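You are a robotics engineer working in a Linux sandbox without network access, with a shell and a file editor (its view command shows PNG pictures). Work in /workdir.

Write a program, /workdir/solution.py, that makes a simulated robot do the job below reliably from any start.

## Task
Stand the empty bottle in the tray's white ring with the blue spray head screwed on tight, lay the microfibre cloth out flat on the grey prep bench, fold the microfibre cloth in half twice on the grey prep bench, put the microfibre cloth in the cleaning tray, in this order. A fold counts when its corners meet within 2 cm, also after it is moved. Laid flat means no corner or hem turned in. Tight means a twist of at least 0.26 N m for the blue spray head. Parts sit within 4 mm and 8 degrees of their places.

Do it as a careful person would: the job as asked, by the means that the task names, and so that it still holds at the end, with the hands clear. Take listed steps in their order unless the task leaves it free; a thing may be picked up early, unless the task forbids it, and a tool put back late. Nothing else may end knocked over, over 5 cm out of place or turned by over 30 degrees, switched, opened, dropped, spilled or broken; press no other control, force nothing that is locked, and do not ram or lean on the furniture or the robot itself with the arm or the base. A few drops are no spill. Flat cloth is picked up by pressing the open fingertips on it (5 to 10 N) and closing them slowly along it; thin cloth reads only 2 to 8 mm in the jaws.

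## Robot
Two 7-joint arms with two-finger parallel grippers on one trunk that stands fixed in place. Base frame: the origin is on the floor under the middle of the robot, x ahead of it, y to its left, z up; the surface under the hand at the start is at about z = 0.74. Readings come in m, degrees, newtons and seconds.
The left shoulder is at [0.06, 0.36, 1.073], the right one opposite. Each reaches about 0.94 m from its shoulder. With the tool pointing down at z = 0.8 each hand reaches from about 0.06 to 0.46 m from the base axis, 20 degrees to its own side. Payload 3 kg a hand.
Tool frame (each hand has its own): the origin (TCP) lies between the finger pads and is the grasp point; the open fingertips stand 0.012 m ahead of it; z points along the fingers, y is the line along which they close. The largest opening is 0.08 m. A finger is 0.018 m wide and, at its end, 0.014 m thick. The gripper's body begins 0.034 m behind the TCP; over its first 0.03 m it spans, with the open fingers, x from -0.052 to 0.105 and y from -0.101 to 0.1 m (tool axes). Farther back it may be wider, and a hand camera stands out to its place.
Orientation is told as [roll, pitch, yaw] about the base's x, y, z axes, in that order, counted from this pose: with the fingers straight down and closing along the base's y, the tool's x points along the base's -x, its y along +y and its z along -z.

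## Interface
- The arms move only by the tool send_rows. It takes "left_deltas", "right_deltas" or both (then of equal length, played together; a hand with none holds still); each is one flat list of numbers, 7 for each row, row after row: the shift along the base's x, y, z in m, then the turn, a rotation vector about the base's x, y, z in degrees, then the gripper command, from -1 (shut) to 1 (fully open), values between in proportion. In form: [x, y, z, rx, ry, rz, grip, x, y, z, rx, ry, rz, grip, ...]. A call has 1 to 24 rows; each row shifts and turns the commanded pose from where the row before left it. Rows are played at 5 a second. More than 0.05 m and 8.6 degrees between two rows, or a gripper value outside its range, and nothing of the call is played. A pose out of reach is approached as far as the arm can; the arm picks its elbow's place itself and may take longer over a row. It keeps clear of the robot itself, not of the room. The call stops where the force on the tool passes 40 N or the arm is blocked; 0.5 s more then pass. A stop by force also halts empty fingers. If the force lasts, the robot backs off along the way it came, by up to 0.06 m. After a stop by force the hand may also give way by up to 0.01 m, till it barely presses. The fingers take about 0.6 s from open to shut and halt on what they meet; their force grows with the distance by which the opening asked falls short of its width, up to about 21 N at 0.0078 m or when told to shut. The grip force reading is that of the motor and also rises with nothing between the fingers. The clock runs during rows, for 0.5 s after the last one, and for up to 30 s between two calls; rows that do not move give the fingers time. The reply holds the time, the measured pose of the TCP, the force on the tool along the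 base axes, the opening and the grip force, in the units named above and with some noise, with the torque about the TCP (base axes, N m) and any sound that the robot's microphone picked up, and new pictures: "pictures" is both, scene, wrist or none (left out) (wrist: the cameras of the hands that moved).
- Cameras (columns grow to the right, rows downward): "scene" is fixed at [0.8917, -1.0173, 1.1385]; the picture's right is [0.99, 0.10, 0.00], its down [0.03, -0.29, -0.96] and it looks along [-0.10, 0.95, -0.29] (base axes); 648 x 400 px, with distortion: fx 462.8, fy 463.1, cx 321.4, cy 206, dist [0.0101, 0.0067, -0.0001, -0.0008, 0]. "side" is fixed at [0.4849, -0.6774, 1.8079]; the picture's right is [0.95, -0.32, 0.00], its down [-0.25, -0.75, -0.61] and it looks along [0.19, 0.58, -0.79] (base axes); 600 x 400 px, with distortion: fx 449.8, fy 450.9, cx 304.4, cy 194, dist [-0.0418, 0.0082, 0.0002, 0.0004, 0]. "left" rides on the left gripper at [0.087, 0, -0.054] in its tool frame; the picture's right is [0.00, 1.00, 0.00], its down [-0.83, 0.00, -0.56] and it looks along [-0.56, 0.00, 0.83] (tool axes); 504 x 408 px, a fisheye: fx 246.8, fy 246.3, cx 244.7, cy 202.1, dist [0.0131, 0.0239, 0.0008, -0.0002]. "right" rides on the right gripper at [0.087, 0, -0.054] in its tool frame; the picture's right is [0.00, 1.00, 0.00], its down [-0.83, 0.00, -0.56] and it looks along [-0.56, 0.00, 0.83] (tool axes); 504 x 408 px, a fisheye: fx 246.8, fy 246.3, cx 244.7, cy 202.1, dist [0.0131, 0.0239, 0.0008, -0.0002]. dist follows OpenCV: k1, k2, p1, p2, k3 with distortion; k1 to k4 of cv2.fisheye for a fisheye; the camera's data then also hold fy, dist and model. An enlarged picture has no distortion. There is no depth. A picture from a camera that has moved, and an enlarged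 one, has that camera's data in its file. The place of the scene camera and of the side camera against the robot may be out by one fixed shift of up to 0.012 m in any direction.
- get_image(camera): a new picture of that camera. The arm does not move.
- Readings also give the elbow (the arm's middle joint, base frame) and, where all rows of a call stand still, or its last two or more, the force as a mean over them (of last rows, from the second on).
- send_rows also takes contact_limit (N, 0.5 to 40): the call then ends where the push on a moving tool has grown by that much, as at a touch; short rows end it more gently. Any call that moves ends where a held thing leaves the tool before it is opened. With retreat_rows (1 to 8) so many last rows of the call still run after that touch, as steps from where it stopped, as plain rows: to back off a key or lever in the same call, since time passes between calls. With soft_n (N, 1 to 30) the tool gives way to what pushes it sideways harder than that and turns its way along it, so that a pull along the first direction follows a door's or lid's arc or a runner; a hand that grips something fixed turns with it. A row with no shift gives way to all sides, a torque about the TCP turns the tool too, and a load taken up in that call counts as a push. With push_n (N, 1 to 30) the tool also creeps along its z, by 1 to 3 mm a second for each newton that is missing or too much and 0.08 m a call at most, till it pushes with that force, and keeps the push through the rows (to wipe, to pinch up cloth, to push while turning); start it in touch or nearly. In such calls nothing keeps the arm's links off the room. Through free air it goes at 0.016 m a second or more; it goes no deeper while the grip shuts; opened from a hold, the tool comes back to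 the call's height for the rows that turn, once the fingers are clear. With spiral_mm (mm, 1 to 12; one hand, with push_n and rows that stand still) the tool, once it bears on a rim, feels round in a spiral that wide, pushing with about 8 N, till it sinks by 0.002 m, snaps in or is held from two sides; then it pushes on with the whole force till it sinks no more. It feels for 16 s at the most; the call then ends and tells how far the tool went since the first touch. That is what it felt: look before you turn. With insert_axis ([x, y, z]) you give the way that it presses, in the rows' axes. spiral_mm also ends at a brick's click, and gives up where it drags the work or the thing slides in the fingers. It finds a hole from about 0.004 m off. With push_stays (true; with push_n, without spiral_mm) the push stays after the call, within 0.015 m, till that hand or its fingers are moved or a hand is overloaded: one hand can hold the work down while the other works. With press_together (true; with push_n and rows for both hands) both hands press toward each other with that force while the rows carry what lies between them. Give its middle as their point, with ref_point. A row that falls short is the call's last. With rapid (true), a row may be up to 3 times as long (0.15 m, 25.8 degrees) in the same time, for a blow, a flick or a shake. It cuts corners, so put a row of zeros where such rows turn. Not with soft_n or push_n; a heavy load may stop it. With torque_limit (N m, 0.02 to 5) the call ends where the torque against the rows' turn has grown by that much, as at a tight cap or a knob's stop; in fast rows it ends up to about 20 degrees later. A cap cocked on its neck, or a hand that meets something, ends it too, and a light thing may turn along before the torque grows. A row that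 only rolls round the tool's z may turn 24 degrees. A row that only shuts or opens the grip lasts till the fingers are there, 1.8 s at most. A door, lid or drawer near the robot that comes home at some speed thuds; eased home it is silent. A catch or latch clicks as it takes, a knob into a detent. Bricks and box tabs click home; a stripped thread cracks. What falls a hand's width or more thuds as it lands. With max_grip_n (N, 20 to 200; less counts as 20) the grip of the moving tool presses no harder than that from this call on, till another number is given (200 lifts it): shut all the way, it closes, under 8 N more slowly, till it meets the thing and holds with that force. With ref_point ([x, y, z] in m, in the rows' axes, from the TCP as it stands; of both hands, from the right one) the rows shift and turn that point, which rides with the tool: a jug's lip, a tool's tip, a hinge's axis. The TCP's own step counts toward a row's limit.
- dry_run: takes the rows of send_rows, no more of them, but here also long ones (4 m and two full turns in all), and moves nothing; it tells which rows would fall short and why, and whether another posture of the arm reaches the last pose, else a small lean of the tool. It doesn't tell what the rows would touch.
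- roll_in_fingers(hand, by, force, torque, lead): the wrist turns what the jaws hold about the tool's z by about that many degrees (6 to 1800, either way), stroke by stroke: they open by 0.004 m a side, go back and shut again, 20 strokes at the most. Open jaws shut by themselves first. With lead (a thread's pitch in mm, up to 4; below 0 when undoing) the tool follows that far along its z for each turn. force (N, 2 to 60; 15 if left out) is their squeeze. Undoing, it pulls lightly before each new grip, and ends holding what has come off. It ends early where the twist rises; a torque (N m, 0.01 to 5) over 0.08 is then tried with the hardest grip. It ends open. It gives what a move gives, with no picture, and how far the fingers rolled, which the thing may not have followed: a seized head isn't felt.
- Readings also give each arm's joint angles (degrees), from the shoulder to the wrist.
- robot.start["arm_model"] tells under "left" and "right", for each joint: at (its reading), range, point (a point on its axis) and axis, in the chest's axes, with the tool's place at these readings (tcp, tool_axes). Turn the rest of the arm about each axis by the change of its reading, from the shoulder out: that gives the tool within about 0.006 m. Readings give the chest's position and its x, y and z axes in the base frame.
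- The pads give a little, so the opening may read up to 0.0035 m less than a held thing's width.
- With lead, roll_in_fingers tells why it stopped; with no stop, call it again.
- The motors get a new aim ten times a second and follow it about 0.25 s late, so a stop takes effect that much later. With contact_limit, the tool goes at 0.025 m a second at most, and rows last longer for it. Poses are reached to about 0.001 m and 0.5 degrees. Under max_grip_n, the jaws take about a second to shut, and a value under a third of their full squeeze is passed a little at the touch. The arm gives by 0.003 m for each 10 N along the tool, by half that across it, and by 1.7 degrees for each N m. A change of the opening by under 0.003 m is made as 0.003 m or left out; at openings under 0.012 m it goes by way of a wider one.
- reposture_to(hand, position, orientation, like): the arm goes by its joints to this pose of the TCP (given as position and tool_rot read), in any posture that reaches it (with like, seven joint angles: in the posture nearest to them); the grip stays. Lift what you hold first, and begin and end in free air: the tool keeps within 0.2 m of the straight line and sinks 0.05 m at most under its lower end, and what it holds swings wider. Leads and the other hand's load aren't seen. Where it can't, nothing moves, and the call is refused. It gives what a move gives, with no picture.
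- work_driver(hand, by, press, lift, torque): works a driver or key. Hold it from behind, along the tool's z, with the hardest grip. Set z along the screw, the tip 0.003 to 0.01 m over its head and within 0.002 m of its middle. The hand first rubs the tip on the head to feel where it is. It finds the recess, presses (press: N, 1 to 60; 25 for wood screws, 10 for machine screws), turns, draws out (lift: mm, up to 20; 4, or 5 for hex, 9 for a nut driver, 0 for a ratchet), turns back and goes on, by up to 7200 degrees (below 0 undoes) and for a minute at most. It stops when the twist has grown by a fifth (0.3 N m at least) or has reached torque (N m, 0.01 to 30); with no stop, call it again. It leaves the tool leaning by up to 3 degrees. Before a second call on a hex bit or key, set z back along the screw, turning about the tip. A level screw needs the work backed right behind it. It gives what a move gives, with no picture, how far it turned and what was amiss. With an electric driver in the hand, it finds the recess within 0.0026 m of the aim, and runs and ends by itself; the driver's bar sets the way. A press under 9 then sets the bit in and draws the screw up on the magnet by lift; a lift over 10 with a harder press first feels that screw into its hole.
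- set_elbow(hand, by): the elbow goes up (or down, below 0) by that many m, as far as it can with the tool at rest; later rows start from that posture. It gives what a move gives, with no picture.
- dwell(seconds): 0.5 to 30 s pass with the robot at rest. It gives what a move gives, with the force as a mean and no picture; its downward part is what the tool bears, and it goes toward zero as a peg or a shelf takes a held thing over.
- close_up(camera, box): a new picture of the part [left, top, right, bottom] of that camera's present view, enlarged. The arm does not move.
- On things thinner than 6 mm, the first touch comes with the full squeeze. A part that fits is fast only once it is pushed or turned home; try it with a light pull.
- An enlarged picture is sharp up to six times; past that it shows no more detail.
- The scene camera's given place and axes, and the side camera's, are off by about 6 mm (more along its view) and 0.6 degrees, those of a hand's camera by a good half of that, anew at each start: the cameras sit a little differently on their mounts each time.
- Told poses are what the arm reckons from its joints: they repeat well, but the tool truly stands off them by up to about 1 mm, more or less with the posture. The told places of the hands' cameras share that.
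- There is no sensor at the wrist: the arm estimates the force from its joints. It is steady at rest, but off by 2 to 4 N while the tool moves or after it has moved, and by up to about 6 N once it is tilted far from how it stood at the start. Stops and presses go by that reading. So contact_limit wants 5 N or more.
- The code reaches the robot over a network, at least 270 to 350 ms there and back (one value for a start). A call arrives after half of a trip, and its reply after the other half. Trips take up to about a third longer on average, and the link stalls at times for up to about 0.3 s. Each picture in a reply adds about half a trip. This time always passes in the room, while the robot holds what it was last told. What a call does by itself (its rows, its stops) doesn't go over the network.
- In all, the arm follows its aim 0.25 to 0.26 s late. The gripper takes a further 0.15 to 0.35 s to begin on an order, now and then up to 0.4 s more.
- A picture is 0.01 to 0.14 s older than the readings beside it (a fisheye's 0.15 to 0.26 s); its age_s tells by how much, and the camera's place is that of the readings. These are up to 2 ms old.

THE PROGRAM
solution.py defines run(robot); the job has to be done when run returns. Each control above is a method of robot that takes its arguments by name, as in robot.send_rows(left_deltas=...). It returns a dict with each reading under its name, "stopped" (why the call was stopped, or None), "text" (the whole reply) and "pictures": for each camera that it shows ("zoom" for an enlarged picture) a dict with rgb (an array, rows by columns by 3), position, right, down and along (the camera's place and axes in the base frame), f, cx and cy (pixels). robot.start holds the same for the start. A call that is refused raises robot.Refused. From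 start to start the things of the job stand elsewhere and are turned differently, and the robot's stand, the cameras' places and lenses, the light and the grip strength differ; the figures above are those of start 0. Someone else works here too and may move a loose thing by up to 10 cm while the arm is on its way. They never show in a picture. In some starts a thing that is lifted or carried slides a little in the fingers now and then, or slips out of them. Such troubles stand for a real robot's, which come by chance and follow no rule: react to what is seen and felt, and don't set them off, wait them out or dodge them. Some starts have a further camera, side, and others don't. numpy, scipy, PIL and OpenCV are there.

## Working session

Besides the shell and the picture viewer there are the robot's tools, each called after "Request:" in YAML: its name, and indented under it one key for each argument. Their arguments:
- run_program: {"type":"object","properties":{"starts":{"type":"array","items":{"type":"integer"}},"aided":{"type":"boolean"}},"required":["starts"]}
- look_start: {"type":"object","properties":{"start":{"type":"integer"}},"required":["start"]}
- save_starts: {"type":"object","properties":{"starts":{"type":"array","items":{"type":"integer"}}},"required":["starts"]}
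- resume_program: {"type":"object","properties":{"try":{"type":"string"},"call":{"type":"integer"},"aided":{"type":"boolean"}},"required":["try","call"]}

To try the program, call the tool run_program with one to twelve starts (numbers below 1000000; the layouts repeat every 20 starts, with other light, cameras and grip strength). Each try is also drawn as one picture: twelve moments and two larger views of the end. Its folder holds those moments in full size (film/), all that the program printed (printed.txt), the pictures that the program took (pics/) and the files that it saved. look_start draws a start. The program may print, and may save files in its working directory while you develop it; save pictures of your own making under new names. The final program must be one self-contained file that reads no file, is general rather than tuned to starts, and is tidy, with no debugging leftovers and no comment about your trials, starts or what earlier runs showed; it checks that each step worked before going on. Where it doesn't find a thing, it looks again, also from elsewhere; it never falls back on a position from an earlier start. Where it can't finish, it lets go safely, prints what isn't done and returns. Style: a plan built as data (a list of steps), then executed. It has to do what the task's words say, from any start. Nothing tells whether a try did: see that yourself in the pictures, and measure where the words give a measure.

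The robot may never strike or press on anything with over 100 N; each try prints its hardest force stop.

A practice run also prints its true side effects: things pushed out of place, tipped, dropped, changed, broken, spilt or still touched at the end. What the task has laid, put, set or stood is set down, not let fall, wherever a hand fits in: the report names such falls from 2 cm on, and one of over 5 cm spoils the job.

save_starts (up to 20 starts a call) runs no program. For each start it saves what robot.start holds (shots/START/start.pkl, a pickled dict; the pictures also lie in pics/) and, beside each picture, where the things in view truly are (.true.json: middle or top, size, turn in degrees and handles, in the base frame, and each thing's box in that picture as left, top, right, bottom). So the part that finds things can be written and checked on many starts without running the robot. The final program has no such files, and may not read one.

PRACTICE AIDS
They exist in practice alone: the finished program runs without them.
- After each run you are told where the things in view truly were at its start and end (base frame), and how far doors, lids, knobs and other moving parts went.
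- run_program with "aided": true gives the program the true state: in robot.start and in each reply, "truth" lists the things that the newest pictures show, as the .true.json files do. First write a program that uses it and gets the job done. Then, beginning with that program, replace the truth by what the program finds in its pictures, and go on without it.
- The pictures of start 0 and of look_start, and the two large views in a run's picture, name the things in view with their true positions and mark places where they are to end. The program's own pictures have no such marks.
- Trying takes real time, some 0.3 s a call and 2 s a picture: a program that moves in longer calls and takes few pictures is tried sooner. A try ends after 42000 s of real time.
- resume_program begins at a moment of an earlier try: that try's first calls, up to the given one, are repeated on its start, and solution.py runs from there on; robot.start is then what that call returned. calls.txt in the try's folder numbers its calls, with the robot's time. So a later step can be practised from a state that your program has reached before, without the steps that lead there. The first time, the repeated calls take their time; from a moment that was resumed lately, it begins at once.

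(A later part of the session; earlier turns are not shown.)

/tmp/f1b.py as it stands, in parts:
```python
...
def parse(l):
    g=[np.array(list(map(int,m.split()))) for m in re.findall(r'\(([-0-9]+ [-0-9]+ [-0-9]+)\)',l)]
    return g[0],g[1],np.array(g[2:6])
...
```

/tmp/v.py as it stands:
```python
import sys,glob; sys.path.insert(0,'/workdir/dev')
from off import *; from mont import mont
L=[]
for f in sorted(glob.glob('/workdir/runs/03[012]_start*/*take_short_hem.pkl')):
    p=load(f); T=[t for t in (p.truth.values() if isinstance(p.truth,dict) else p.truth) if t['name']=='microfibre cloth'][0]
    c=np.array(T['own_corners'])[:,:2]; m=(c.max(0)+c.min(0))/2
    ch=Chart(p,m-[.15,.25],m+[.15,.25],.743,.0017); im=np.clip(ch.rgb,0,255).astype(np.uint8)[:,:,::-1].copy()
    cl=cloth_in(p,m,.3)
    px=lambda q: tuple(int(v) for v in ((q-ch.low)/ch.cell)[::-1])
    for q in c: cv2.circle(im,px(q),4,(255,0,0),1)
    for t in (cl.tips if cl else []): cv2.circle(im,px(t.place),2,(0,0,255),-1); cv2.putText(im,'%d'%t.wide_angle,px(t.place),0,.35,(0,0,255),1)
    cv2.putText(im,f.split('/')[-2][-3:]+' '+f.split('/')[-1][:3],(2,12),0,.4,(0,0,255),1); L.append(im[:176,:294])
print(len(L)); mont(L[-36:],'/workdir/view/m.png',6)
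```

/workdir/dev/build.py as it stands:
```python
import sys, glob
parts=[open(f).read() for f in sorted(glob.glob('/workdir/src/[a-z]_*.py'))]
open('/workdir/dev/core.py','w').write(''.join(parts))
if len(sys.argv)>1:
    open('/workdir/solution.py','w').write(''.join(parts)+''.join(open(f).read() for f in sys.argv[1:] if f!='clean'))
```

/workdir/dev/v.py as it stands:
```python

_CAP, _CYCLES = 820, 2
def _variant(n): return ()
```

```bash
cd /workdir && cat src/d_bottle.py
```

```text
# ---------------------------------------------------------------- looking round

# Pairs of places from which the left and the right hand look over the bench, with their pitch and yaw.
OUTLOOKS = [(([0.42, 0.36, 1.15], 13, 0), ([0.48, -0.10, 1.15], 6, 0)),
            (([0.55, 0.22, 1.15], 6, -20), ([0.42, -0.28, 1.15], 13, 15)),
            (([0.52, 0.50, 1.13], 6, 0), ([0.56, 0.02, 1.12], 0, 20)),
            (([0.58, 0.34, 1.12], 10, -80), ([0.58, -0.24, 1.12], 0, 10))]


class Job:
    """The robot and what it has found out so far."""

    def __init__(self, robot):
        self.body = Body(robot)
        self.edge = self.tray = self.ring = None
        self.head = self.bottle = self.stand = None
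        self.cloth = None
        self.lays_by_hem = self.refolds = 0
        self.flaws = []
        self.carried = {}


def parked(job, hand):
    """Where a hand waits out of the other's way."""
    if hand == 'right':
        return To(np.array([0.43, -0.36, 1.08]), pointing_down(30), OPEN)
    return To(np.array([0.43, job.tray.middle[1] + 0.1 if job.tray else 0.48, 1.08]), pointing_down(-30), OPEN)


def travel_alone(job, **goals):
    """As `Body.travel`, while a hand that has no goal and carries nothing makes room."""
    for hand in HANDS:
        job.body.raise_elbow(hand)
    job.body.travel(**{hand: goals.get(hand) or parked(job, hand) for hand in HANDS if hand in goals or hand not in job.carried})


def search(job, what, find):
    """Looks over the bench from one pair of places after another until `find` makes something of the pictures."""
    pictures = []
    for outlook in OUTLOOKS:
        job.body.travel(**{hand: To(np.array(place), tool_frame(0, pitch, yaw), OPEN)
                           for hand, (place, pitch, yaw) in zip(HANDS, outlook)})
        pictures = [job.body.picture(camera) for camera in job.body.cameras] + [p for p in pictures if p.fisheye]
        found = find(pictures)
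        if all(item is not None for item in found):
            return found
    raise Trouble(f'{what} cannot be found')


def bench_edge_among(pictures):
    found = [edge for picture in pictures if picture.fisheye and (edge := bench_edge_in(picture))]
    return np.median(found) if found else None


def tray_among(pictures):
    return max(filter(None, (tray_in(picture) for picture in pictures if picture.fisheye)), key=lambda tray: tray.score, default=None)


def see_tray(job):
    """Looks down on the tray, and on the bottle if that stands in it. Returns the picture."""
    for _ in range(3):
        near = job.tray.middle
        travel_alone(job, left=overlooking('left', near - [0.02, 0.03], 0.4, -80))
        picture = job.body.picture('left')
        job.tray = tray_in(picture) or search(job, 'the tray', lambda pictures: [tray_among(pictures)])[0]
        if distance(job.tray.middle, near) < 0.04:
            break
    else:
        raise Trouble('the tray does not stay in its place')
    if bottle := job.body.posts.get('bottle'):
        heads = [place[:2] for place, _ in heads_in(picture, bottle.top - 0.013) if distance(place[:2], job.tray.middle) < 0.17]
        if not heads:
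            raise Trouble('the bottle does not stand in the tray')
        job.body.posts['bottle'] = bottle._replace(place=heads[0])
    return picture


def sight(job, hand, what, find, colour, near):
    """Finds a coloured thing near its last place with a hand's camera, and takes its outline from a close-up."""
    wide = job.body.picture(hand)
    found = [(distance(place[:2], near[:2]), place, outline) for place, outline in find(wide)]
    gap, place, outline = min(found, key=lambda item: item[0], default=(1.0, None, None))
    close = job.body.picture(hand, wide.box_round(outline)) if gap < 0.14 else None
    outlines = blobs(colour(close.rgb), 2000, 11) if close else []
    if not outlines:
        raise Trouble(f'{what} is not where it was')
    return place, Sighting(close, outlines[0])


def sight_head(job, hand, near):
    return sight(job, hand, 'the spray head', lambda picture: heads_in(picture, near[2]), joined_blue, near)


def see_head(job, hand, guess, height_doubt):
    """The pose of the head from one close-up, its lean being that of the guess."""
    place, sighting = sight_head(job, hand, guess)
    pose, left_over = fit_head([sighting], [*place[:2], *guess[2:5]], height_doubt, 0)
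    if left_over > 0.003:
        raise Trouble('the spray head does not stand upright')
    return pose


def see_bottle(job, near, foot=BENCH, height_doubt=0.0005, colour=pale_yellow):
    """The place of the upright bottle's foot, from its label as the left hand sees it."""
    middle = foot + (LABEL_LOW + LABEL_HIGH) / 2
    place, sighting = sight(job, 'left', 'the bottle', lambda picture: labels_in(picture, middle, colour), colour, near)
    pose, left_over = fit_pose([sighting], label_misfit, [*place[:2], foot, 0, 0, 0], [0.02, 0.02, height_doubt, 0, 0, 0])
    if left_over > 0.003:
        raise Trouble('the bottle does not stand upright')
    return pose[:3]


def sight_ring(job, near, within):
    wide = job.body.picture('left')
    middle = ring_in(wide, near, within)
    if middle is None:
        raise Trouble('the ring is not where it was')
    close = job.body.picture('left', wide.box_round(wide.pixels(circle(0.031, RING_TOP) + at(middle, 0))))
    return middle, Sighting(close, ring_rim(close, middle))


def fit_ring(sightings, middle, mount=None):
    pose, left_over = fit_pose(sightings, ring_misfit, [*middle, RING_TOP, 0, 0, 0], [0.02, 0.02, 0.0005, 0, 0, 0], mount)
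    if left_over > 0.001:
        raise Trouble('the pictures of the ring disagree')
    return pose[:2]


def find_tray(job):
    """Views of the ring from three sides give both its place and the true seat of the left camera."""
    body = job.body
    job.edge, job.tray = search(job, 'the tray', lambda pictures: (bench_edge_among(pictures), tray_among(pictures)))
    body.shelf = job.edge + SHELF_FROM_EDGE
    middle = ring_in(see_tray(job), job.tray.middle, 0.2)
    if middle is None:
        raise Trouble('the ring is not to be seen')
    sightings = []
    for turn, z in ((-110, 1.02), (0, 0.87), (110, 0.95)):
        body.travel(left=To(at(middle, z), pointing_down(middle_yaw('left', middle) + turn)))
        middle, sighting = sight_ring(job, middle, 0.14)
        sightings.append(sighting)
    job.ring = fit_ring(sightings, middle, body.mounts['left'])


def find_parts(job):
    """Views of the head from three sides give both its pose and the true seat of the right camera."""
    body = job.body
    heights = (HEAD_IN_STAND,) if job.stand is None else (HEAD_IN_STAND, HEAD_LYING)
    head, bottle = search(job, 'the bottle or its head', lambda pictures: (
        agreed_place(pictures, lambda picture: heads_in(picture, *heights)), agreed_place(pictures, labels_in)))
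    job.bottle = bottle[:2]
    if head[2] < STAND_TOP:
        put_head_back(job, head)
        head = job.stand
    on_bottle = distance(head[:2], job.bottle) < 0.04
    head, sightings = at(head, HEAD_ON_NECK if on_bottle else HEAD_IN_STAND), []
    for turn, z in ((-100, 1.04), (100, 0.98), (0, 1.0)):
        travel_alone(job, right=leaning('right', at(head, z), middle_yaw('right', head) + turn))
        place, sighting = sight_head(job, 'right', head)
        head = at(place, head[2])
        sightings.append(sighting)
    if job.head is None:
        job.head, left_over = fit_head(sightings, [*head, 0, 0], 0.001, 0, body.mounts['right'])
    else:
        job.head, left_over = fit_head(sightings, [*head, 0, 0], 0.008, 10)
    if left_over > 0.001:
        raise Trouble('the pictures of the spray head disagree')
    if not on_bottle:
        note_stand(job)


def note_stand(job):
    job.stand = (job.head[:3] - 0.1 * pose_frame(job.head)[:, 2])[:2]
    job.body.posts['stand'] = Post(job.stand, STAND_RADIUS, STAND_TOP)


# ---------------------------------------------------------------- the bottle

SIDE_GRIP = frame_from(np.array([0.0, -1.0, -0.05]), UP)
SIDE_GRIP_HEIGHT = BENCH + 0.075
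BOTTLE_WIDTHS, HEAD_WIDTHS = (0.040, 0.050), (0.016, 0.023)
TUBE_CLEAR = HEAD_ON_NECK + TUBE_LENGTH - 0.02
TUBE_GRIP, TUBE_WIDTHS = 0.054, (0.001, 0.008)
TIGHT, TIGHT_ENOUGH = 0.5, 0.36
# Where a thing is tried next when it comes down on the rim of its seat.
NUDGES = [np.zeros(2)] + [size * way for size in (0.004, 0.008) for way in DIRECTIONS[::9]]


def grip(job, hand, what, widths):
    job.body.move(**{hand: [To(opening=SHUT)]})
    job.carried[hand] = what
    check_grip(job, hand, widths)


def check_grip(job, hand, widths):
    if not widths[0] < job.body.width(hand) < widths[1]:
        raise Trouble(f'the {hand} hand has no proper hold of the {job.carried[hand]}')


def hold_bottle(job):
    """The left hand takes the bottle from the side and keeps it on the bench, within the right hand's reach."""
    body = job.body
    body.travel(left=To(at(job.bottle + [0, 0.2], CRUISE), pointing_down(-30), OPEN))
    body.move(left=[To(at(job.bottle + [0, 0.2], 0.93), SIDE_GRIP), wait(1)])
    job.bottle = see_bottle(job, job.bottle)[:2]
    gap = 0.11
    for _ in range(6):
        place = at(job.bottle + [0, gap], SIDE_GRIP_HEIGHT)
        back = max(place[1], body.aim('left')[0][1])
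        body.move(left=[To([place[0], back, body.aim('left')[0][2]]), To(place), wait(1)], step=0.03)
        before, job.bottle = job.bottle, see_bottle(job, job.bottle)[:2]
        stayed = distance(before, job.bottle) < 0.008
        if stayed and gap < 0.1:
            break
        gap = 0.06 if stayed else 0.11
    else:
        raise Trouble('the bottle does not stay in its place')
    body.move(left=[To(at(job.bottle + [0, 0.002], SIDE_GRIP_HEIGHT)), wait(1)], step=0.015)
    grip(job, 'left', 'bottle', BOTTLE_WIDTHS)
    offset = job.bottle - SHOULDER['right']
    shift = np.array([min(np.sqrt(max(0.73 ** 2 - offset[1] ** 2, 0.4 ** 2)) - offset[0], body.shelf - 0.07 - job.bottle[0]), 0, 0])
    if shift[0] < -0.015:
        here = body.aim('left')[0]
        body.move(left=[To(here + 0.008 * UP, rows=2), To(here + shift + 0.008 * UP), To(here + shift, rows=3), wait(1)],
                  step=0.02)
        check_grip(job, 'left', BOTTLE_WIDTHS)
        job.bottle = job.bottle + shift[:2]


def take_head(job, hand):
    """Grips the standing head from above by its flat sides, after a last look from close by."""
    body = job.body

    def grasp(rise, yaw):
        lean = turned([*job.head[3:5], 0])
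        return To(job.head[:3] + rise * lean[:, 2], lean @ pointing_down(nearest_turn(job.head[5], yaw, 180)))

    for _ in range(4):
        body.travel(**{hand: grasp(0.05, middle_yaw(hand, job.head))._replace(opening=OPEN)})
        before, job.head = job.head, see_head(job, hand, job.head, 0.003)
        if distance(before[:2], job.head[:2]) < 0.004 and abs(nearest_turn(before[5] - job.head[5], 0)) < 8:
            break
    else:
        raise Trouble('the spray head does not stay in its place')
    body.move(step=0.014, **{hand: [grasp(0.04, body.yaw(hand))._replace(opening=0.05), grasp(0, body.yaw(hand)), wait(1)]})
    grip(job, hand, 'spray head', HEAD_WIDTHS)


def lower_to_touch(job, hand, place, force):
    """Goes slowly to a place; tells whether something was met on the way."""
    stop = job.body.move(**{hand: To(place)}, step=0.005, contact_limit=force, may_stop=True)
    if stop and 'force' not in stop:
        raise Trouble(stop)
    return bool(stop)


def tube_grasp(job, head):
    """The pose in which the right hand takes the lying head by its dip tube, clear of the stand and the bottle."""
    _, side, axis = pose_frame(head).T
    place, bottle = head[:3] - TUBE_GRIP * axis, Post(job.bottle, LABEL_RADIUS, BENCH + BOTTLE_HEIGHT)

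    def wrist_turn(frame):
        return abs(yaw_of('right', place, frame) - middle_yaw('right', place))

    for frame in sorted((frame_from(-side * side[2], way) for way in (axis, -axis)), key=wrist_turn):
        if wrist_turn(frame) < 150 and job.body.clearance(place, frame, bottle) > 0.008:
            return To(place, frame)
    raise Trouble('the spray head lies where the hand cannot take it')


def feed_tube(job, mouth, over, down_to, widths):
    """From the height `over` the right hand feels the dip tube into an opening, and sinks until it meets something."""
    body = job.body
    for nudge in NUDGES:
        body.move(right=[To(at(body.place('right'), over)), To(at(mouth + nudge, over)), wait(1)], step=0.03)
        check_grip(job, 'right', widths)
        if not lower_to_touch(job, 'right', at(mouth + nudge, over - 0.035), 7):
            lower_to_touch(job, 'right', at(mouth, down_to), 7)
            return


def put_head_back(job, near):
    """Takes the fallen head by its dip tube, turns it upright and lets it down into its stand."""
    body = job.body
    travel_alone(job, right=leaning('right', at(near, CRUISE), middle_yaw('right', near)))
    head = fit_lying_head(*sight_head(job, 'right', near))
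    grasp, free = tube_grasp(job, head), To(np.array([0.5, job.stand[1] - 0.1, 1.06]), pointing_down(45))
    level = frame_from([0, 1, 0], UP * (grasp.frame[:, 0] @ pose_frame(head)[:, 2]))

    def go_down(opening):
        body.travel(right=To(grasp.place + 0.04 * UP, grasp.frame, opening))
        body.move(right=[grasp, wait(1)], step=0.01)

    go_down(0.024)
    grip(job, 'right', 'dip tube', TUBE_WIDTHS)
    body.travel(right=free)
    body.move(right=To(frame=level))
    feed_tube(job, job.stand, STAND_TOP + TUBE_LENGTH - TUBE_GRIP + 0.012, STAND_TOP + 0.012, TUBE_WIDTHS)
    del job.carried['right']
    place = body.place('right')
    if place[2] > STAND_TOP + 0.02:
        body.move(right=[To(at(place, free.place[2])), free])
        go_down(SHUT)
        raise Trouble('the dip tube does not go into the stand')
    body.move(right=[To(opening=0.016, rows=4), To(place - 0.1 * level[:, 2], step=0.01), To(free.place), free])


def seat_collar(job):
    """Where the collar rests on the neck's rim, feels round until it sinks. The neck's place is corrected by that."""
    body = job.body
    check_grip(job, 'right', HEAD_WIDTHS)
    if body.place('right')[2] > HEAD_ON_NECK + 0.011:
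        raise Trouble('the spray head does not come down on the neck')
    if body.place('right')[2] > HEAD_ON_NECK + 0.004:
        body.move(right=wait(2), push_n=8, spiral_mm=5, may_stop=True)
        place = body.place('right')
        if place[2] < HEAD_ON_NECK + 0.004:
            job.bottle = (job.bottle + place[:2]) / 2
        body.move(right=To(at(job.bottle, place[2] + 0.001), rows=2))


def set_head_on_neck(job):
    """Draws the head out of its stand and feeds its dip tube into the neck. If it is there already, sets it straight."""
    body = job.body
    take_head(job, 'right')
    upright = pointing_down(body.yaw('right'))
    if distance(job.head[:2], job.bottle) > 0.04:
        note_stand(job)
        body.move(step=0.03, right=[To(at(job.stand, job.head[2] + 0.02), upright, step=0.01),
                                    To(at(job.stand, TUBE_CLEAR)), To(at(job.bottle, TUBE_CLEAR))])
        feed_tube(job, job.bottle, TUBE_CLEAR, HEAD_ON_NECK - 0.012, HEAD_WIDTHS)
    elif np.linalg.norm(job.head[3:5]) > 3:
        body.move(right=[To(at(job.bottle, HEAD_ON_NECK + 0.014), upright, rows=6), wait(1)])
        lower_to_touch(job, 'right', at(job.bottle, HEAD_ON_NECK - 0.012), 7)
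    seat_collar(job)


def twist(job):
    """The torque between the head and the bottle, as both arms feel it."""
    return (job.body.readings['right_torque'][2] - job.body.readings['left_torque'][2]) / 2


def turn_head(job, by, **options):
    frame = job.body.aim('right')[1]
    return job.body.move(right=[To(frame=turned([0, 0, by * part]) @ frame) for part in (0.5, 1)], turn=15, **options)


def cinch(job, idle_twist):
    """Turns on in small steps until the twist is well over what is asked, or a grip gives. Returns the greatest."""
    width, greatest = job.body.width('right'), 0.0
    for _ in range(8):
        job.body.move(right=[To(frame=turned([0, 0, -4]) @ job.body.aim('right')[1])])
        greatest = max(greatest, twist(job) - idle_twist)
        if greatest > TIGHT or job.body.width('right') > width + 0.0008:
            break
    return greatest


def grip_half_a_turn_back(job):
    body = job.body
    place = at(job.bottle, np.clip(body.place('right')[2], HEAD_SCREWED, HEAD_ON_NECK))
    body.move(right=[To(opening=0.045, rows=4), To(place + 0.04 * UP, rows=2), wait(2),
                     To(frame=pointing_down(body.yaw('right') + 180)), wait(3), To(place, rows=4), wait(2)], turn=20)
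    grip(job, 'right', 'spray head', HEAD_WIDTHS)


def screw_head_tight(job):
    body = job.body
    last_yaw, idle_twists = middle_yaw('right', job.bottle) - 90, []
    for _ in range(9):
        check_grip(job, 'left', BOTTLE_WIDTHS)
        check_grip(job, 'right', HEAD_WIDTHS)
        if body.yaw('right') < last_yaw + 20:
            grip_half_a_turn_back(job)
        stop = turn_head(job, last_yaw - body.yaw('right'), push_n=4, torque_limit=0.3, may_stop=True)
        if not stop:
            idle_twists.append(twist(job))
        elif 'torque' not in stop:
            raise Trouble(stop)
        elif body.place('right')[2] > HEAD_SCREWED + 0.0045:
            turn_head(job, 40, push_n=4, may_stop=True)
        elif cinch(job, np.mean(idle_twists or [0.0])) > TIGHT_ENOUGH:
            break
    else:
        raise Trouble('the spray head does not come tight')
    yaw = body.yaw('right')
    job.head = np.array([*job.bottle, HEAD_SCREWED, 0, 0, yaw])
    body.move(right=[To(frame=pointing_down(yaw + 3)), To(opening=OPEN, rows=5), To(job.head[:3] + 0.07 * UP)], step=0.03)
    del job.carried['right']
    release_bottle(job)


def release_bottle(job):
    """Once the right hand has made room, the left one opens, backs away and turns to point down again."""
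    body = job.body
    body.travel(right=parked(job, 'right'))
    place = body.place('left')
    job.carried.pop('left', None)
    body.move(left=[To(opening=OPEN, rows=6), To(place + [0, 0.04, 0], step=0.015), To(place + [0, 0.11, 0]),
                    To(at(place + [0, 0.15, 0], CRUISE)), To(frame=pointing_down(-45))])


def find_whole_bottle(job):
    """The left hand looks down on the head where the bottle was left, or else where a search shows it."""
    def look(near):
        job.body.travel(left=To(at(near, CRUISE), pointing_down(-30), OPEN))
        job.head = see_head(job, 'left', [*near[:2], HEAD_SCREWED, 0, 0], 0.003)

    job.body.posts.pop('bottle', None)
    try:
        look(job.head)
    except Trouble:
        look(*search(job, 'the bottle', lambda pictures: [
            agreed_place(pictures, lambda picture: heads_in(picture, HEAD_SCREWED))]))


def stand_in_ring(job):
    """The left hand carries the bottle by its head, sights the ring once more and feels the foot into it."""
    body = job.body
    take_head(job, 'left')
    start = body.place('left')
    tall, rise = HEAD_SCREWED - BENCH, TRAY_RIM + 0.012 - BENCH
    body.move(left=[To(start + rise * UP, step=0.01), To(at(job.ring + [0, -0.08], start[2] + rise), pointing_down(0)),
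                    wait(2)], step=0.03)
    check_grip(job, 'left', HEAD_WIDTHS)
    middle, sighting = sight_ring(job, job.ring, 0.14)
    job.ring = fit_ring([sighting], middle)
    foot = see_bottle(job, body.place('left'), body.place('left')[2] - tall, 0.005, yellow)
    righting = np.degrees(np.cross(unit(body.place('left') - foot - LABEL_LOW * UP), UP))
    frame = turned(righting * (np.linalg.norm(righting) > 1.5)) @ body.aim('left')[1]
    tall = body.place('left')[2] - foot[2]
    level, seated = TRAY_RIM + 0.012 + tall, BENCH + 0.004 + tall
    for nudge in NUDGES:
        body.move(left=[To(at(body.place('left'), level)), To(at(job.ring + nudge, level), frame), wait(1)], step=0.02)
        lower_to_touch(job, 'left', at(job.ring + nudge, seated - 0.012), 6)
        check_grip(job, 'left', HEAD_WIDTHS)
        if body.place('left')[2] < seated + 0.01:
            break
    else:
        raise Trouble('the bottle does not go into the ring')
    body.move(left=[To(opening=0.05, rows=5), To(at(body.place('left'), CRUISE), opening=OPEN), wait(1)], step=0.015)
    del job.carried['left']
    job.head = see_head(job, 'left', [*job.ring, HEAD_SCREWED + 0.004, 0, 0], 0.003)
    if distance(job.head[:2], job.ring) > 0.008 or job.head[2] > HEAD_SCREWED + 0.012:
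        raise Trouble('the bottle does not stand in the ring')
    body.posts['bottle'] = Post(job.ring, 0.04, job.head[2] + 0.013)
    see_tray(job)
```

```bash
cd /workdir && head -c 29000 src/e_cloth.py
```

```text
# ---------------------------------------------------------------- handling cloth

# How a piece of cloth is pinched: how far inside its edge, how wide the fingers start, the height of the tool,
# the push in newtons, the tilt that lets the outer finger down to the bench beside the edge, and a yaw to prefer.
Pinch = namedtuple('Pinch', 'inset opening height push tilt yaw', defaults=(None,))
# Where it is pinched: a tip of its outline, the offset from there along the edge, and the way out over that edge.
Hold = namedtuple('Hold', 'tip offset outward')
TIP_PINCH = Pinch(0.013, 0.044, 0.757, 6, 3)
DEEP_PINCH = Pinch(0.034, 0.05, 0.757, 7, 0)
HEM_PINCH = Pinch(0.008, 0.04, 0.757, 6, 3)
EDGE_PINCH = Pinch(0.010, 0.03, 0.757, 12, 5, -180)
SPINE_PINCH = Pinch(0.015, 0.06, 0.762, 8, 5)
HEAP_PINCH = Pinch(0.0, 0.06, 0.785, 6, 0)
LOOK_HEIGHT = 0.87
CORNER_INSET = 0.012
# How far from its corners the cloth is held for a fold, by how much the upper layer is laid short and aside, and how
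# far it is turned. These offsets allow for the way the layers creep in the second fold and on the way to the tray.
Fold = namedtuple('Fold', 'inset short aside turn rise')
FIRST_FOLD = Fold(0.026, 0.002, 0.0085, -2.7, 0.127)
SECOND_FOLD = Fold(0.07, -0.005, 0.002, -2.5, 0.102)
CORNERS_MEET, MOST_REFOLDS = 0.018, 6
STOW_HEIGHT, STOW_TILT = 0.805, 30
# Side by side the hands turn their cameras outward and need this much room between them.
ABREAST, LEAST_SPAN = {'left': -90, 'right': 90}, 0.21


def look_down(job, spot, height, yaw_share=1.0):
    """Brings a hand's camera over this spot, the other hand's if the nearer one does not get there. Returns the hand."""
    for hand in HANDS if spot[1] > -0.06 else HANDS[::-1]:
        with suppress(Trouble):
            travel_alone(job, **{hand: overlooking(hand, spot, height, ABREAST[hand] * yaw_share)})
            return hand
    raise Trouble('no hand gets over the cloth')


def see_cloth(job, near, height=0.36):
    """Looks down on the cloth until the whole of it is in view."""
    for yaw_share in (1, 0.25, 1, 0.25):
        job.cloth = cloth_in(job.body.picture(look_down(job, near, height, yaw_share)), near, 0.32)
        if job.cloth and job.cloth.whole:
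            return job.cloth
        near, height = (job.cloth or find_cloth(job)).middle, 0.42
    raise Trouble('the cloth cannot be seen as a whole')


def find_cloth(job):
    def largest(pictures):
        found = [cloth_in(picture, np.array([0.55, 0.1]), np.array([0.4, 0.62])) for picture in pictures if picture.fisheye]
        return [max(filter(None, found), key=lambda cloth: cloth.spread, default=None)]

    return search(job, 'the cloth', largest)[0]


def tray_side(job):
    """The y at which the tray begins."""
    return job.tray.middle[1] - TRAY_HALF @ np.abs(job.tray.along[::-1])


def outside_tray(job, places):
    """How far these places lie outside the tray's rim."""
    along = job.tray.along
    return (np.abs((places - job.tray.middle) @ np.stack([along, leftward(along)], 1)) - TRAY_HALF).max(-1)


def has_room(job, hand, place, outward, pinch):
    """Whether both fingers come down on the bench or on the tray's floor, and within the hand's own part of the bench."""
    fingers = place[:2] + np.outer([-1, 1], outward) * (pinch.opening / 2 + 0.014)
    rim = outside_tray(job, fingers)
    return (place[0] > job.edge + 0.01 and (rim.min() > 0 or rim.max() < -0.025)
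            and (hand == 'left' or place[1] < tray_side(job) - 0.075))


def pinch_pose(job, hand, hold, pinch):
    """The pose in which a hand can pinch there, its fingers closing across the edge; None if there is none.

    The wrist leans along the edge where the place is far off, or where the other hand holds the cloth close by.
    """
    outward = hold.outward
    place = at(hold.tip + hold.offset + outward * (TIPS_AHEAD * np.sin(np.radians(pinch.tilt)) - pinch.inset), pinch.height)
    handy = yaw_closing_along(hand, place, outward) if pinch.yaw is None else nearest_turn(bearing(outward) + 90, pinch.yaw, 180)
    excess, way = beyond_reach(hand, place + WRIST_BEHIND_TOOL * (UP + at(outward, 0) * np.sin(np.radians(pinch.tilt))))
    neighbours = [job.body.place(other)[:2] - place[:2] for other in job.carried
                  if other != hand and distance(job.body.place(other)[:2], place[:2]) < 0.26]
    sideways = leftward(outward) * np.sign(leftward(outward) @ (neighbours + [way])[0] or 1)
    lean = max(np.degrees(excess / WRIST_BEHIND_TOOL / max(0.3, sideways @ way)), 14 * len(neighbours))
    if lean > 18 or excess < -0.04 or not has_room(job, hand, place, outward, pinch):
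        return None
    place[2] += 0.03 * np.sin(np.radians(pinch.tilt)) + 0.008 * np.sin(np.radians(lean))
    for yaw in (handy, handy - 180, handy + 180):
        frame = turned(at(-leftward(sideways) * lean + leftward(outward) * pinch.tilt, 0)) @ pointing_down(yaw)
        if abs(yaw - middle_yaw(hand, place)) < 150 and job.body.clearance(place, frame) > 0.015:
            return To(place, frame)
    return None


def pinch_poses(job, holds, pinch):
    poses = {hand: pinch_pose(job, hand, hold, pinch) for hand, hold in holds.items()}
    if not all(poses.values()):
        raise Trouble('the cloth lies where a hand cannot take it')
    return poses


def can_pinch(job, holds, pinch):
    return all(pinch_pose(job, hand, hold, pinch) for hand, hold in holds.items())


def hover(job, holds, pinch):
    travel_alone(job, **{hand: To(at(pose.place, LOOK_HEIGHT), pose.frame, OPEN)
                         for hand, pose in pinch_poses(job, holds, pinch).items()})


def close_on_cloth(job, holds, pinch):
    """Presses the open fingertips on the cloth and shuts them slowly."""
    body = job.body
    body.move(step=0.03, **{hand: [To(pose.place + 0.07 * UP, pose.frame, pinch.opening), To(pose.place + 0.012 * UP), wait(1),
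                                   To(pose.place, rows=3), wait(1)] for hand, pose in pinch_poses(job, holds, pinch).items()})
    settling, sink = wait(10 if pinch is HEAP_PINCH else 2), 0.002 * UP * (pinch.tilt > 3)
    job.carried.update(dict.fromkeys(holds, 'cloth'))
    if body.move(push_n=pinch.push, may_stop=True,
                 **{hand: [settling, To(body.aim(hand)[0] - sink, opening=SHUT, rows=5, ramp=True), wait(2)] for hand in holds}):
        body.move(**{hand: To(opening=SHUT, rows=4) for hand in holds})


def cloth_round(picture, near, within):
    if not (part := cloth_in(picture, near, within)):
        raise Trouble('the cloth is not where it was')
    return part


def tip_in(picture, near, within=0.075):
    """The tip of the outline that is most like a corner at this place."""
    tips = [tip for tip in cloth_round(picture, near, within + 0.05).tips if distance(tip.place, near) < within]
    if not tips:
        raise Trouble('the cloth is not where it was')
    return min(tips, key=lambda tip: distance(tip.place, near) + max(tip.angle, 100) / 2000).place


def corner_in(picture, hold):
    """The corner of a hold as this picture shows it: by its tip where the hold is close to that, else by its edges."""
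    length = np.linalg.norm(hold.offset)
    if length < 0.04:
        return tip_in(picture, hold.tip)
    return cloth_round(picture, hold.tip + hold.offset / 2, length / 2 + 0.05).corner_of(hold)


def pinch_cloth(job, holds, pinch):
    """Pinches the cloth with one hand or both, after a look from close by. A hand that misses takes more cloth next time.

    Returns the holds as they were found to be.
    """
    body, holds, missing = job.body, dict(holds), list(holds)
    wider = pinch._replace(inset=pinch.inset + 0.005, opening=pinch.opening + 0.006, tilt=max(pinch.tilt, 5))
    for pinch in (pinch, wider, DEEP_PINCH._replace(height=pinch.height, yaw=pinch.yaw)):
        hover(job, {hand: holds[hand] for hand in missing}, pinch)
        for hand in missing:
            holds[hand] = holds[hand]._replace(tip=corner_in(body.picture(hand), holds[hand]))
        close_on_cloth(job, {hand: holds[hand] for hand in missing}, pinch)
        missing = [hand for hand in missing if body.width(hand) < 0.001]
        if not missing:
            return holds
        body.move(may_stop=True, **{hand: To(body.place(hand) + 0.02 * UP) for hand in missing})
    raise Trouble('the cloth does not come between the fingers')


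def check_cloth_held(job):
    for hand in job.carried:
        if job.body.width(hand) < 0.001:
            raise Trouble(f'the {hand} hand has no hold of the cloth')


def release_cloth(job, hands, opening=0.03):
    """Opens the fingers a little, draws them straight back and rises."""
    backs = {hand: job.body.aim(hand)[0] - 0.03 * job.body.aim(hand)[1][:, 2] for hand in hands}
    job.body.move(**{hand: [To(opening=opening, rows=4), To(back), To(back + 0.08 * UP)] for hand, back in backs.items()})
    for hand in hands:
        job.carried.pop(hand, None)


def abreast(x, y, z, span, yaws=ABREAST, splay=0, **details):
    """Waypoints for both hands side by side, a span apart, with the wrists splayed by an angle."""
    return [tilted(leaning(hand, at([x, y] + OWN_SIDE[hand] * span / 2, z), yaws[hand], **details), OWN_SIDE[hand], splay)
            for hand in HANDS]


def move_both(job, pairs, step):
    job.body.move(left=[pair[0] for pair in pairs], right=[pair[1] for pair in pairs], step=step)
    check_cloth_held(job)


def laying_place(job):
    """The middle of the near hem of the cloth laid out between the stand and the tray."""
    y = min(job.stand[1] + 0.275, tray_side(job) - 0.16)
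    return np.array([max(job.edge + 0.025, 0.37), y])


# ---------------------------------------------------------------- laying the cloth flat

def is_flat(cloth):
    return (cloth.depth > CLOTH_LENGTH - 0.011 and cloth.breadth > CLOTH_WIDTH - 0.008 and cloth.spread > 0.95
            and np.linalg.norm(cloth.corners - cloth.box, axis=1).max() < 0.012)


def corner_holds(cloth, far, inset):
    """How both hands take the near or the far hem of the spread cloth, this far from its corners."""
    corners = cloth.corners[2:] if far else cloth.corners[:2]
    across = unit(corners[0] - corners[1])
    outward = leftward(across) * (-1 if far else 1)
    return {hand: Hold(corner, -side * across * inset, outward) for hand, corner, side in zip(HANDS, corners, (1, -1))}


def can_take_abreast(job, holds):
    """Whether both hands can pinch there with their cameras to the outside."""
    return can_pinch(job, holds, TIP_PINCH) and all(abs(yaw_of(hand, *pose[:2]) - ABREAST[hand]) < 50
                                                    for hand, pose in pinch_poses(job, holds, TIP_PINCH).items())


def best_hem(job, cloth):
    """The holds on the short hem whose corners lie most open, if the cloth is spread well enough to have one."""
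    if cloth.spread < 0.6 or cloth.depth < cloth.breadth or abs(bearing(cloth.away)) > 40:
        return None
    choices = []
    for far in (False, True):
        holds = corner_holds(cloth, far, CORNER_INSET)
        tips = [cloth.tip_near(hold.tip, 0.01) for hold in holds.values()]
        span = distance(holds['left'].tip, holds['right'].tip)
        if all(tips) and 0.2 < span < 0.275 and can_take_abreast(job, holds):
            flaw = sum(max(abs(tip.angle - 92) - 12, 0) for tip in tips) + 1000 * max(CLOTH_WIDTH - 0.008 - span, 0)
            choices.append((flaw + 5 * far, far, holds))
    return min(choices)[2] if choices else None


def lay_down(job, span):
    """Lets the cloth hang from two corners of a short hem and draws it out over the bench."""
    x, y = laying_place(job)
    far = x + CLOTH_LENGTH - 0.023
    slack = np.clip(distance(job.body.place('left'), job.body.place('right')), LEAST_SPAN, span)
    move_both(job, [abreast(x - 0.05, y, 1.11, slack), [wait(1)] * 2], step=0.05)
    if job.body.move(contact_limit=8, may_stop=True, **dict(zip(HANDS, abreast(x - 0.05, y, 1.11, span)))):
        span = slack
    move_both(job, [abreast(x - 0.05, y, 1.085, span), abreast(x - 0.01, y, 1.045, span, step=0.03),
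                    abreast(far - 0.07, y, 0.81, span), abreast(far, y, 0.768, span, step=0.03)], step=0.04)
    release_cloth(job, HANDS, 0.025)
    return see_cloth(job, np.array([x + CLOTH_LENGTH / 2, y]))


def upper_hem(job, cloth):
    """The holds on the hem that lies on top, if the cloth is folded once."""
    holds = corner_holds(cloth, True, FIRST_FOLD.inset)
    folded = (abs(cloth.depth - CLOTH_LENGTH / 2) < 0.025 and abs(cloth.breadth - CLOTH_WIDTH - 0.015) < 0.025
              and cloth.spread > 0.47 and abs(bearing(cloth.away)) < 20)
    return holds if folded and can_pinch(job, holds, DEEP_PINCH) else None


def lay_by_hem(job, holds, pinch):
    body = job.body
    pinch_cloth(job, holds, pinch)
    span = np.clip(distance(body.place('left'), body.place('right')) - 0.004, LEAST_SPAN, CLOTH_WIDTH - 0.036)
    x, y = laying_place(job)
    middle = (body.place('left') + body.place('right')) / 2
    inward = np.sign(x + CLOTH_LENGTH / 2 - middle[0])
    move_both(job, [[To(body.place(hand) + [0.02 * inward, 0, 0.05], rows=2) for hand in HANDS],
                    abreast(middle[0] + 0.08 * inward, (middle[1] + y) / 2, 1.0, span)], step=0.05)
    return lay_down(job, span)


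def tip_hold(job, hand, tips):
    """How a hand takes the first of these tips that it can get at: along its middle line, or as near to that as there is room."""
    for tip in tips:
        for turn in (0, 20, -20, 40, -40):
            outward = heading(bearing(tip.outward) + turn)
            holds = {hand: Hold(tip.place, (outward - tip.outward) * TIP_PINCH.inset, outward)}
            if can_pinch(job, holds, TIP_PINCH):
                return holds
    return None


def take_tip(job, hand, tips):
    holds = tip_hold(job, hand, tips)
    if not holds:
        raise Trouble('no corner of the cloth can be taken')
    pinch_cloth(job, holds, TIP_PINCH)


def fetch_cloth(job, cloth):
    """The left hand takes the cloth by its middle and brings it to where the right one can get at it."""
    body = job.body
    inner = sorted(((place + cloth.middle) / 2 for place in cloth.outline[::40]), key=lambda place: distance(place, cloth.middle))
    choices = ({'left': Hold(place, np.zeros(2), heading(angle))} for place in [cloth.middle] + inner for angle in (90, 0, 45, -45))
    if not (holds := next((holds for holds in choices if can_pinch(job, holds, HEAP_PINCH)), None)):
        raise Trouble('the cloth lies where no hand can take it')
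    hover(job, holds, HEAP_PINCH)
    close_on_cloth(job, holds, HEAP_PINCH)
    here, (x, y), yaw = body.place('left'), laying_place(job), body.yaw('left')
    path = [at(here, 0.9), (here[0], (3 * here[1] + y) / 4, 1.05), (x + 0.06, y, 1.05), (x + 0.06, y - 0.12, 0.79)]
    body.move(left=[leaning('left', np.array(place), yaw) for place in path], step=0.04)
    release_cloth(job, ['left'], 0.04)
    return see_cloth(job, np.array([x + 0.06, y - 0.03]))


def trail_from_right_hand(job):
    """Hangs the cloth from the right hand and trails it out, which shows the corner farthest from the one held."""
    body = job.body
    x, y = min(max(job.edge + 0.13, 0.38), job.stand[0] - 0.11), job.stand[1] - 0.26
    here = body.place('right')
    yaw = nearest_turn(0, body.yaw('right'), 180)
    path = [(x, (2 * here[1] + y + 0.58) / 3, 1.03), (x, y + 0.58, 1.19)]
    travel_alone(job)
    lift = To(at(here, STAND_TOP if distance(here[:2], job.stand) < 0.2 else 0.81))
    body.move(right=[lift, *(leaning('right', np.array(place), yaw) for place in path), wait(3)], step=0.05)
    path = [(x, y + 0.57, 1.165), (x, y + 0.47, 1.115), (x, y + 0.14, 0.82), (x, y, 0.775)]
    body.move(right=[leaning('right', np.array(place), yaw) for place in path], step=0.04)
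    check_cloth_held(job)
    spot = np.array([x + 0.03, y + 0.3])
    travel_alone(job, left=overlooking('left', spot, 0.36, -20))
    job.cloth = cloth_in(body.picture('left'), spot, 0.3)
    if not job.cloth:
        raise Trouble('the cloth is not to be seen')
    held = body.place('right')[:2]
    return sorted((tip for tip in job.cloth.tips if distance(tip.place, held) > 0.15), key=lambda tip: -distance(tip.place, held))


def find_diagonal(job, tips):
    """Takes one tip after another in the right hand until the opposite corner shows, and takes that in the left."""
    for attempt in range(9):
        if tips:
            take_tip(job, 'right', tips)
        fresh, tips = bool(tips), trail_from_right_hand(job)
        reach = distance(tips[0].place, job.body.place('right')[:2]) if tips else 0
        if reach > (0.36 if fresh else 0.325) and tip_hold(job, 'left', tips[:1]):
            return take_tip(job, 'left', tips[:1])
        if tip_hold(job, 'right', tips) and (reach < 0.28 or not fresh):
            release_cloth(job, ['right'])
            tips = tips[attempt % 3 // 2:] + tips
        else:
            tips = []
    raise Trouble('the cloth does not hang open')


def lay_doubled(job):
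    """Draws the diagonal between the hands taut and lays the cloth down doubled on it, its free corners pointing away."""
    body = job.body
    yaws = {hand: nearest_turn(0, body.yaw(hand), 180) for hand in HANDS}
    start = (body.place('left') + body.place('right')) / 2
    span = min(distance(body.place('left'), body.place('right')), 0.36)
    x = min(max(job.edge + 0.04, 0.35), job.stand[0] - 0.225)
    middle = np.array([x + 0.045, min(job.stand[1] + 0.19, tray_side(job) - 0.24)])
    line = unit([max(0.09, 0.43 - x), 0.37])

    def over_ends(ahead, z):
        return [leaning(hand, at(middle + line * side * span / 2 + [ahead, 0], z), yaws[hand]) for hand, side in zip(HANDS, (1, -1))]

    move_both(job, [[To(at(body.place(hand), 0.82)) for hand in HANDS], abreast(start[0], (start[1] + middle[1]) / 2, 1.0, span, yaws),
                    over_ends(0.21, 1.0), [wait(1)] * 2], step=0.05)
    span = 0.4
    body.move(contact_limit=7, may_stop=True, **dict(zip(HANDS, over_ends(0.21, 1.0))))
    span = distance(body.place('left'), body.place('right')) - 0.012
    move_both(job, [over_ends(0.2, 0.96), over_ends(0.07, 0.825), over_ends(0, 0.77)], step=0.035)
    return {hand: body.place(hand)[:2] for hand in HANDS}


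def take_short_hem(job, ends):
    """Of the doubled cloth, one hand keeps an end and the other takes the free corner that lies a short hem from it."""
    body = job.body
    release_cloth(job, ['right'])
    spot = ends['left'] + [0.055, -0.23]
    travel_alone(job, right=overlooking('right', spot, 0.38, 30))
    job.cloth = cloth_round(body.picture('right'), spot, 0.3)
    away = leftward(unit(ends['right'] - ends['left']))
    for widest, (keeper, taker) in product((125, 140), (HANDS, HANDS[::-1])):
        peaks = [tip for tip in job.cloth.tips if tip.wide_angle < widest and (tip.place - ends[keeper]) @ away > 0.08
                 and 0.16 < distance(tip.place, ends[keeper]) < min(0.255, distance(tip.place, ends[taker]))]
        if tip_hold(job, taker, peaks):
            break
    else:
        raise Trouble('no corner of the doubled cloth lies free')
    if keeper not in job.carried:
        release_cloth(job, [taker])
        outward = unit(ends[keeper] - job.cloth.outline.mean(0))
        take_tip(job, keeper, [Tip(ends[keeper] + 0.02 * outward, outward, 90, 90)])
    aside = leaning(keeper, at(body.place(keeper), 0.795), bearing(peaks[0].place - ends[keeper]))
    body.move(**{keeper: [To(aside.place), tilted(aside, OWN_SIDE[keeper], 22)]})
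    take_tip(job, taker, peaks)


def open_out(job, cloth):
    """From a heap to a short hem in both hands, by way of a diagonal, and from there flat on the bench."""
    body = job.body
    tips = sorted(cloth.tips, key=lambda tip: distance(tip.place, laying_place(job)) + tip.angle / 1500)
    if not tip_hold(job, 'right', tips):
        return fetch_cloth(job, cloth)
    find_diagonal(job, tips)
    take_short_hem(job, lay_doubled(job))
    x, y = laying_place(job)
    move_both(job, [[To(at(body.place(hand), 0.83), body.aim(hand)[1]) for hand in HANDS],
                    abreast(x + 0.05, y, 1.0, LEAST_SPAN, splay=18)], step=0.05)
    return lay_down(job, CLOTH_WIDTH - 0.026)


def has_room_to_fold(job, cloth):
    """Whether the right hand passes the stand in the first fold, and the left one fits beside the tray in the second."""
    left_end = Hold(cloth.corners[2], -cloth.away * SECOND_FOLD.inset, cloth.across)
    return (distance(cloth.corners[:2].mean(0), laying_place(job)) < 0.06 and abs(bearing(cloth.away)) < 12
            and (cloth.corners[3] - job.stand) @ cloth.across > 0.122 and can_pinch(job, {'left': left_end}, EDGE_PINCH))


def lay_flat(job):
    """Lays the cloth by a hem where it shows one; where it shows none, or that keeps failing, opens it out afresh."""
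    cloth = see_cloth(job, (job.cloth or find_cloth(job)).middle)
    for _ in range(8):
        if is_flat(cloth) and has_room_to_fold(job, cloth):
            job.lays_by_hem = 0
            return
        job.lays_by_hem += 1
        if job.lays_by_hem <= 2 and (holds := upper_hem(job, cloth)):
            cloth = lay_by_hem(job, holds, DEEP_PINCH)
        elif job.lays_by_hem <= 4 and (holds := best_hem(job, cloth)):
            cloth = lay_by_hem(job, holds, TIP_PINCH)
        else:
            job.lays_by_hem = 0
            cloth = open_out(job, cloth)
    raise Trouble('the cloth does not come to lie flat')


# ---------------------------------------------------------------- folding and stowing

def arc(hand, start, end, yaw, rise, stations):
    """Waypoints along the way from start to end, given as (share of the way, share of the rise, extra height)."""
    return [leaning(hand, at(start + (end - start) * way, 0.757 + share * rise + extra), yaw)
            for way, share, extra in stations]


def check_fold(job, breadth, *corners):
    """Measures the folded cloth, and from straight above the gaps at its far left (2) or far right (3) corners."""
    body, cloth = job.body, job.cloth
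    if not (-0.01 < cloth.depth - CLOTH_LENGTH / 2 < 0.033 and -0.01 < cloth.breadth - breadth < 0.03):
        raise Trouble('the cloth has not the size of a neat fold')
    gaps = []
    for index in corners:
        outward = cloth.across if index == 2 else -cloth.across
        near = cloth.box[index] - 0.01 * (cloth.away + outward)
        hand = look_down(job, near, 0.31)
        wide = body.picture(hand)
        close = body.picture(hand, wide.box_round(wide.pixels(circle(0.045, FOLDED_TOP) + at(near, 0))))
        gaps.append(corner_gap(close, near, cloth.away, outward))
    if max(gaps) > CORNERS_MEET + 0.0003 * job.refolds:
        flaw = f'corners of the cloth lie {1000 * max(gaps):.0f} mm apart'
        if job.refolds < MOST_REFOLDS:
            job.refolds += 1
            raise Trouble(flaw)
        job.flaws.append(flaw)


def far_hem(job, cloth):
    """The middle of the far hem as both hands see it. It is taken along the edges, as the corners may stand up."""
    hems, sides = [], []
    for hand, corner, outward in zip(HANDS, cloth.corners[2:], (cloth.across, -cloth.across)):
        hem, side = corner - 0.015 * cloth.away - 0.085 * outward, corner - 0.085 * cloth.away
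        part = cloth_round(job.body.picture(hand), (hem + side) / 2, 0.1)
        hems.append(hem @ cloth.away + part.reach(hem, cloth.away))
        sides.append((side + outward * part.reach(side, outward)) @ cloth.across)
    return cloth.away * np.mean(hems) + cloth.across * np.mean(sides)


def fold_once(job):
    """Both hands carry the near hem over to the far one, which is sighted again from the top of the arc."""
    body, cloth, fold = job.body, job.cloth, FIRST_FOLD
    away, across = cloth.away, cloth.across
    pinch_cloth(job, corner_holds(cloth, False, fold.inset), HEM_PINCH)
    starts = {hand: body.tips(hand)[:2] for hand in HANDS}
    yaws = {hand: body.yaw(hand) for hand in HANDS}
    body.move(step=0.035, **{hand: arc(hand, starts[hand], starts[hand] + away * (CLOTH_LENGTH - 0.05), yaws[hand], fold.rise,
                                       ((0.08, 0, 0.035), (0.3, 0.8, 0), (0.5, 1, 0))) + [wait(1)] for hand in HANDS})
    check_cloth_held(job)
    middle, line = far_hem(job, cloth), heading(bearing(across) + fold.turn)
    half_span = (starts['left'] - starts['right']) @ across / 2 + 0.001
    paths = {}
    for hand, side in zip(HANDS, (1, -1)):
        overhang = CLOTH_LENGTH - (middle - starts[hand]) @ away
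        end = middle - away * (overhang + fold.short) - across * fold.aside + line * side * half_span
        paths[hand] = arc(hand, starts[hand], end, nearest_turn(bearing(line), yaws[hand], 180), fold.rise,
                          ((0.7, 0.8, 0), (0.92, 0, 0.035), (1, 0, 0.01))) + [wait(1)]
    body.move(step=0.035, **paths)
    check_cloth_held(job)
    release_cloth(job, HANDS, 0.025)
    see_cloth(job, middle - away * CLOTH_LENGTH / 4, 0.3)
    check_fold(job, CLOTH_WIDTH, 3, 2)


def end_holds(cloth):
    """Where the doubled cloth's left end is to be pinched, and the place across from that on its right end."""
    offset = -cloth.away * SECOND_FOLD.inset
    holds = [Hold(cloth.corners[2], offset, cloth.across), Hold(cloth.corners[3], offset, -cloth.across)]
    return [hold._replace(tip=cloth.corner_of(hold)) for hold in holds]


def lift_left_end(job, hold, pinch):
    """Pinches the left end of the doubled cloth and lifts it half way over. If a layer stays behind, lays it back."""
    body, across = job.body, hold.outward
    corner = pinch_cloth(job, {'left': hold}, pinch)['left'].tip
    start = body.tips('left')[:2]
    path = arc('left', start, start - across * (CLOTH_WIDTH - 0.05), body.yaw('left'), SECOND_FOLD.rise,
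               ((0, 0, 0.008), (0.08, 0, 0.032), (0.3, 0.85, 0), (0.5, 1, 0)))
    body.move(left=path[1:] + [wait(1)], step=0.03)
    picture = body.picture('left')
    spot = corner + 0.012 * (leftward(across) - across)
    if body.width('left') > 0.001 and yellow(Chart(picture, spot - 0.005, spot + 0.005, BENCH, 0.001).rgb).mean() < 0.3:
        return start, corner, picture
    body.move(left=path[-2::-1], step=0.03, may_stop=True)
    release_cloth(job, ['left'], 0.04)
    return None


def fold_again(job):
    """The left hand carries the left end over to the right one, which is sighted again from the top of the arc."""
    body, cloth = job.body, job.cloth
    for deeper in (0, 0.003, 0.006):
        left_end, right_end = end_holds(cloth)
        pinch = EDGE_PINCH._replace(inset=EDGE_PINCH.inset + deeper, opening=EDGE_PINCH.opening + 2.5 * deeper)
        if lifted := lift_left_end(job, left_end, pinch):
            break
        cloth = see_cloth(job, cloth.middle, 0.3)
    else:
        raise Trouble('the lower layer does not come between the fingers')
    start, left_corner, picture = lifted
    across, away, fold = cloth.across, cloth.away, SECOND_FOLD
    corner = corner_in(picture, right_end._replace(tip=right_end.tip + 0.01 * across))
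    overhang = (left_corner - right_end.tip - start + corner) @ across - deeper
    end = corner - away * (fold.inset - fold.aside) + across * (overhang + fold.short)
    body.move(left=arc('left', start, end, body.yaw('left') + fold.turn, fold.rise, ((0.7, 0.85, 0), (0.92, 0, 0.042), (1, 0, 0.018)))
              + [wait(1)], step=0.03)
    check_cloth_held(job)
    release_cloth(job, ['left'], 0.04)
    see_cloth(job, corner - away * CLOTH_LENGTH / 4 + across * CLOTH_WIDTH / 4, 0.28)
    check_fold(job, CLOTH_WIDTH / 2, 3)


def slide_beside_tray(job):
    """Presses on the folded cloth with the open fingers and slides it along the bench until it is level with its place."""
    body, cloth = job.body, job.cloth
    along = job.tray.along
    yaw = nearest_turn(bearing(cloth.across), -90, 180)
    start = cloth.middle - 0.015 * cloth.across
    end = start + along * ((job.tray.middle - start) @ along - 0.022)
    travel_alone(job, left=leaning('left', at(start, 0.82), yaw, opening=OPEN))
    body.move(left=[To(at(start, 0.775)), To(at(start, 0.764), rows=2), wait(2),
                    To(at(end, 0.764), pointing_down(nearest_turn(bearing(along) + 90, yaw, 180))), wait(2), To(at(end, 0.83))], step=0.02)
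    see_cloth(job, end, 0.28)


def draw_into_tray(job):
    """The left hand draws the folded cloth by its spine over the bench and the rim, and lays it beside the bottle."""
    body, cloth = job.body, job.cloth
    along, across = job.tray.along, leftward(job.tray.along)
    pinch_cloth(job, {'left': Hold(cloth.box[0], cloth.away * cloth.depth / 2, cloth.across)}, SPINE_PINCH)
    start = body.place('left')[:2]
    end = job.tray.middle - along * 0.022 + across * 0.066
    yaw = nearest_turn(bearing(along), body.yaw('left'), 180)
    path = [(start + 0.005 * cloth.across, body.place('left')[2] + 0.008, 0), (end - across * 0.243, 0.775, 0),
            (end - across * 0.198, STOW_HEIGHT, 1), (end - across * 0.045, STOW_HEIGHT, 1), (end - acro
```

```bash
cd /workdir && tail -c +29001 src/e_cloth.py
```

```text
ss * 0.015, 0.79, 0.3), (end, 0.772, 0)]
    body.move(left=[tilted(leaning('left', at(place, z), yaw), -across, STOW_TILT * share) for place, z, share in path] + [wait(1)], step=0.03)
    check_cloth_held(job)
    release_cloth(job, ['left'], 0.04)


def stow_cloth(job):
    see_tray(job)
    slide_beside_tray(job)
    draw_into_tray(job)
    job.cloth = cloth_round(see_tray(job), job.tray.middle, 0.3)
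    if outside_tray(job, job.cloth.outline).max() > 0.005:
        raise Trouble('the cloth hangs over the rim of the tray')
    check_fold(job, CLOTH_WIDTH / 2, 3)
```

```bash
cd /workdir && python dev/build.py dev/hook.py dev/v.py dev/x3.py && python -c "import ast;ast.parse(open('solution.py').read())" && df -h /workdir | tail -1 && ls runs | tail -3
```

```text
/dev/vda        252G   12G   70G  15% /
049_start164
049_start183
049_start184
```

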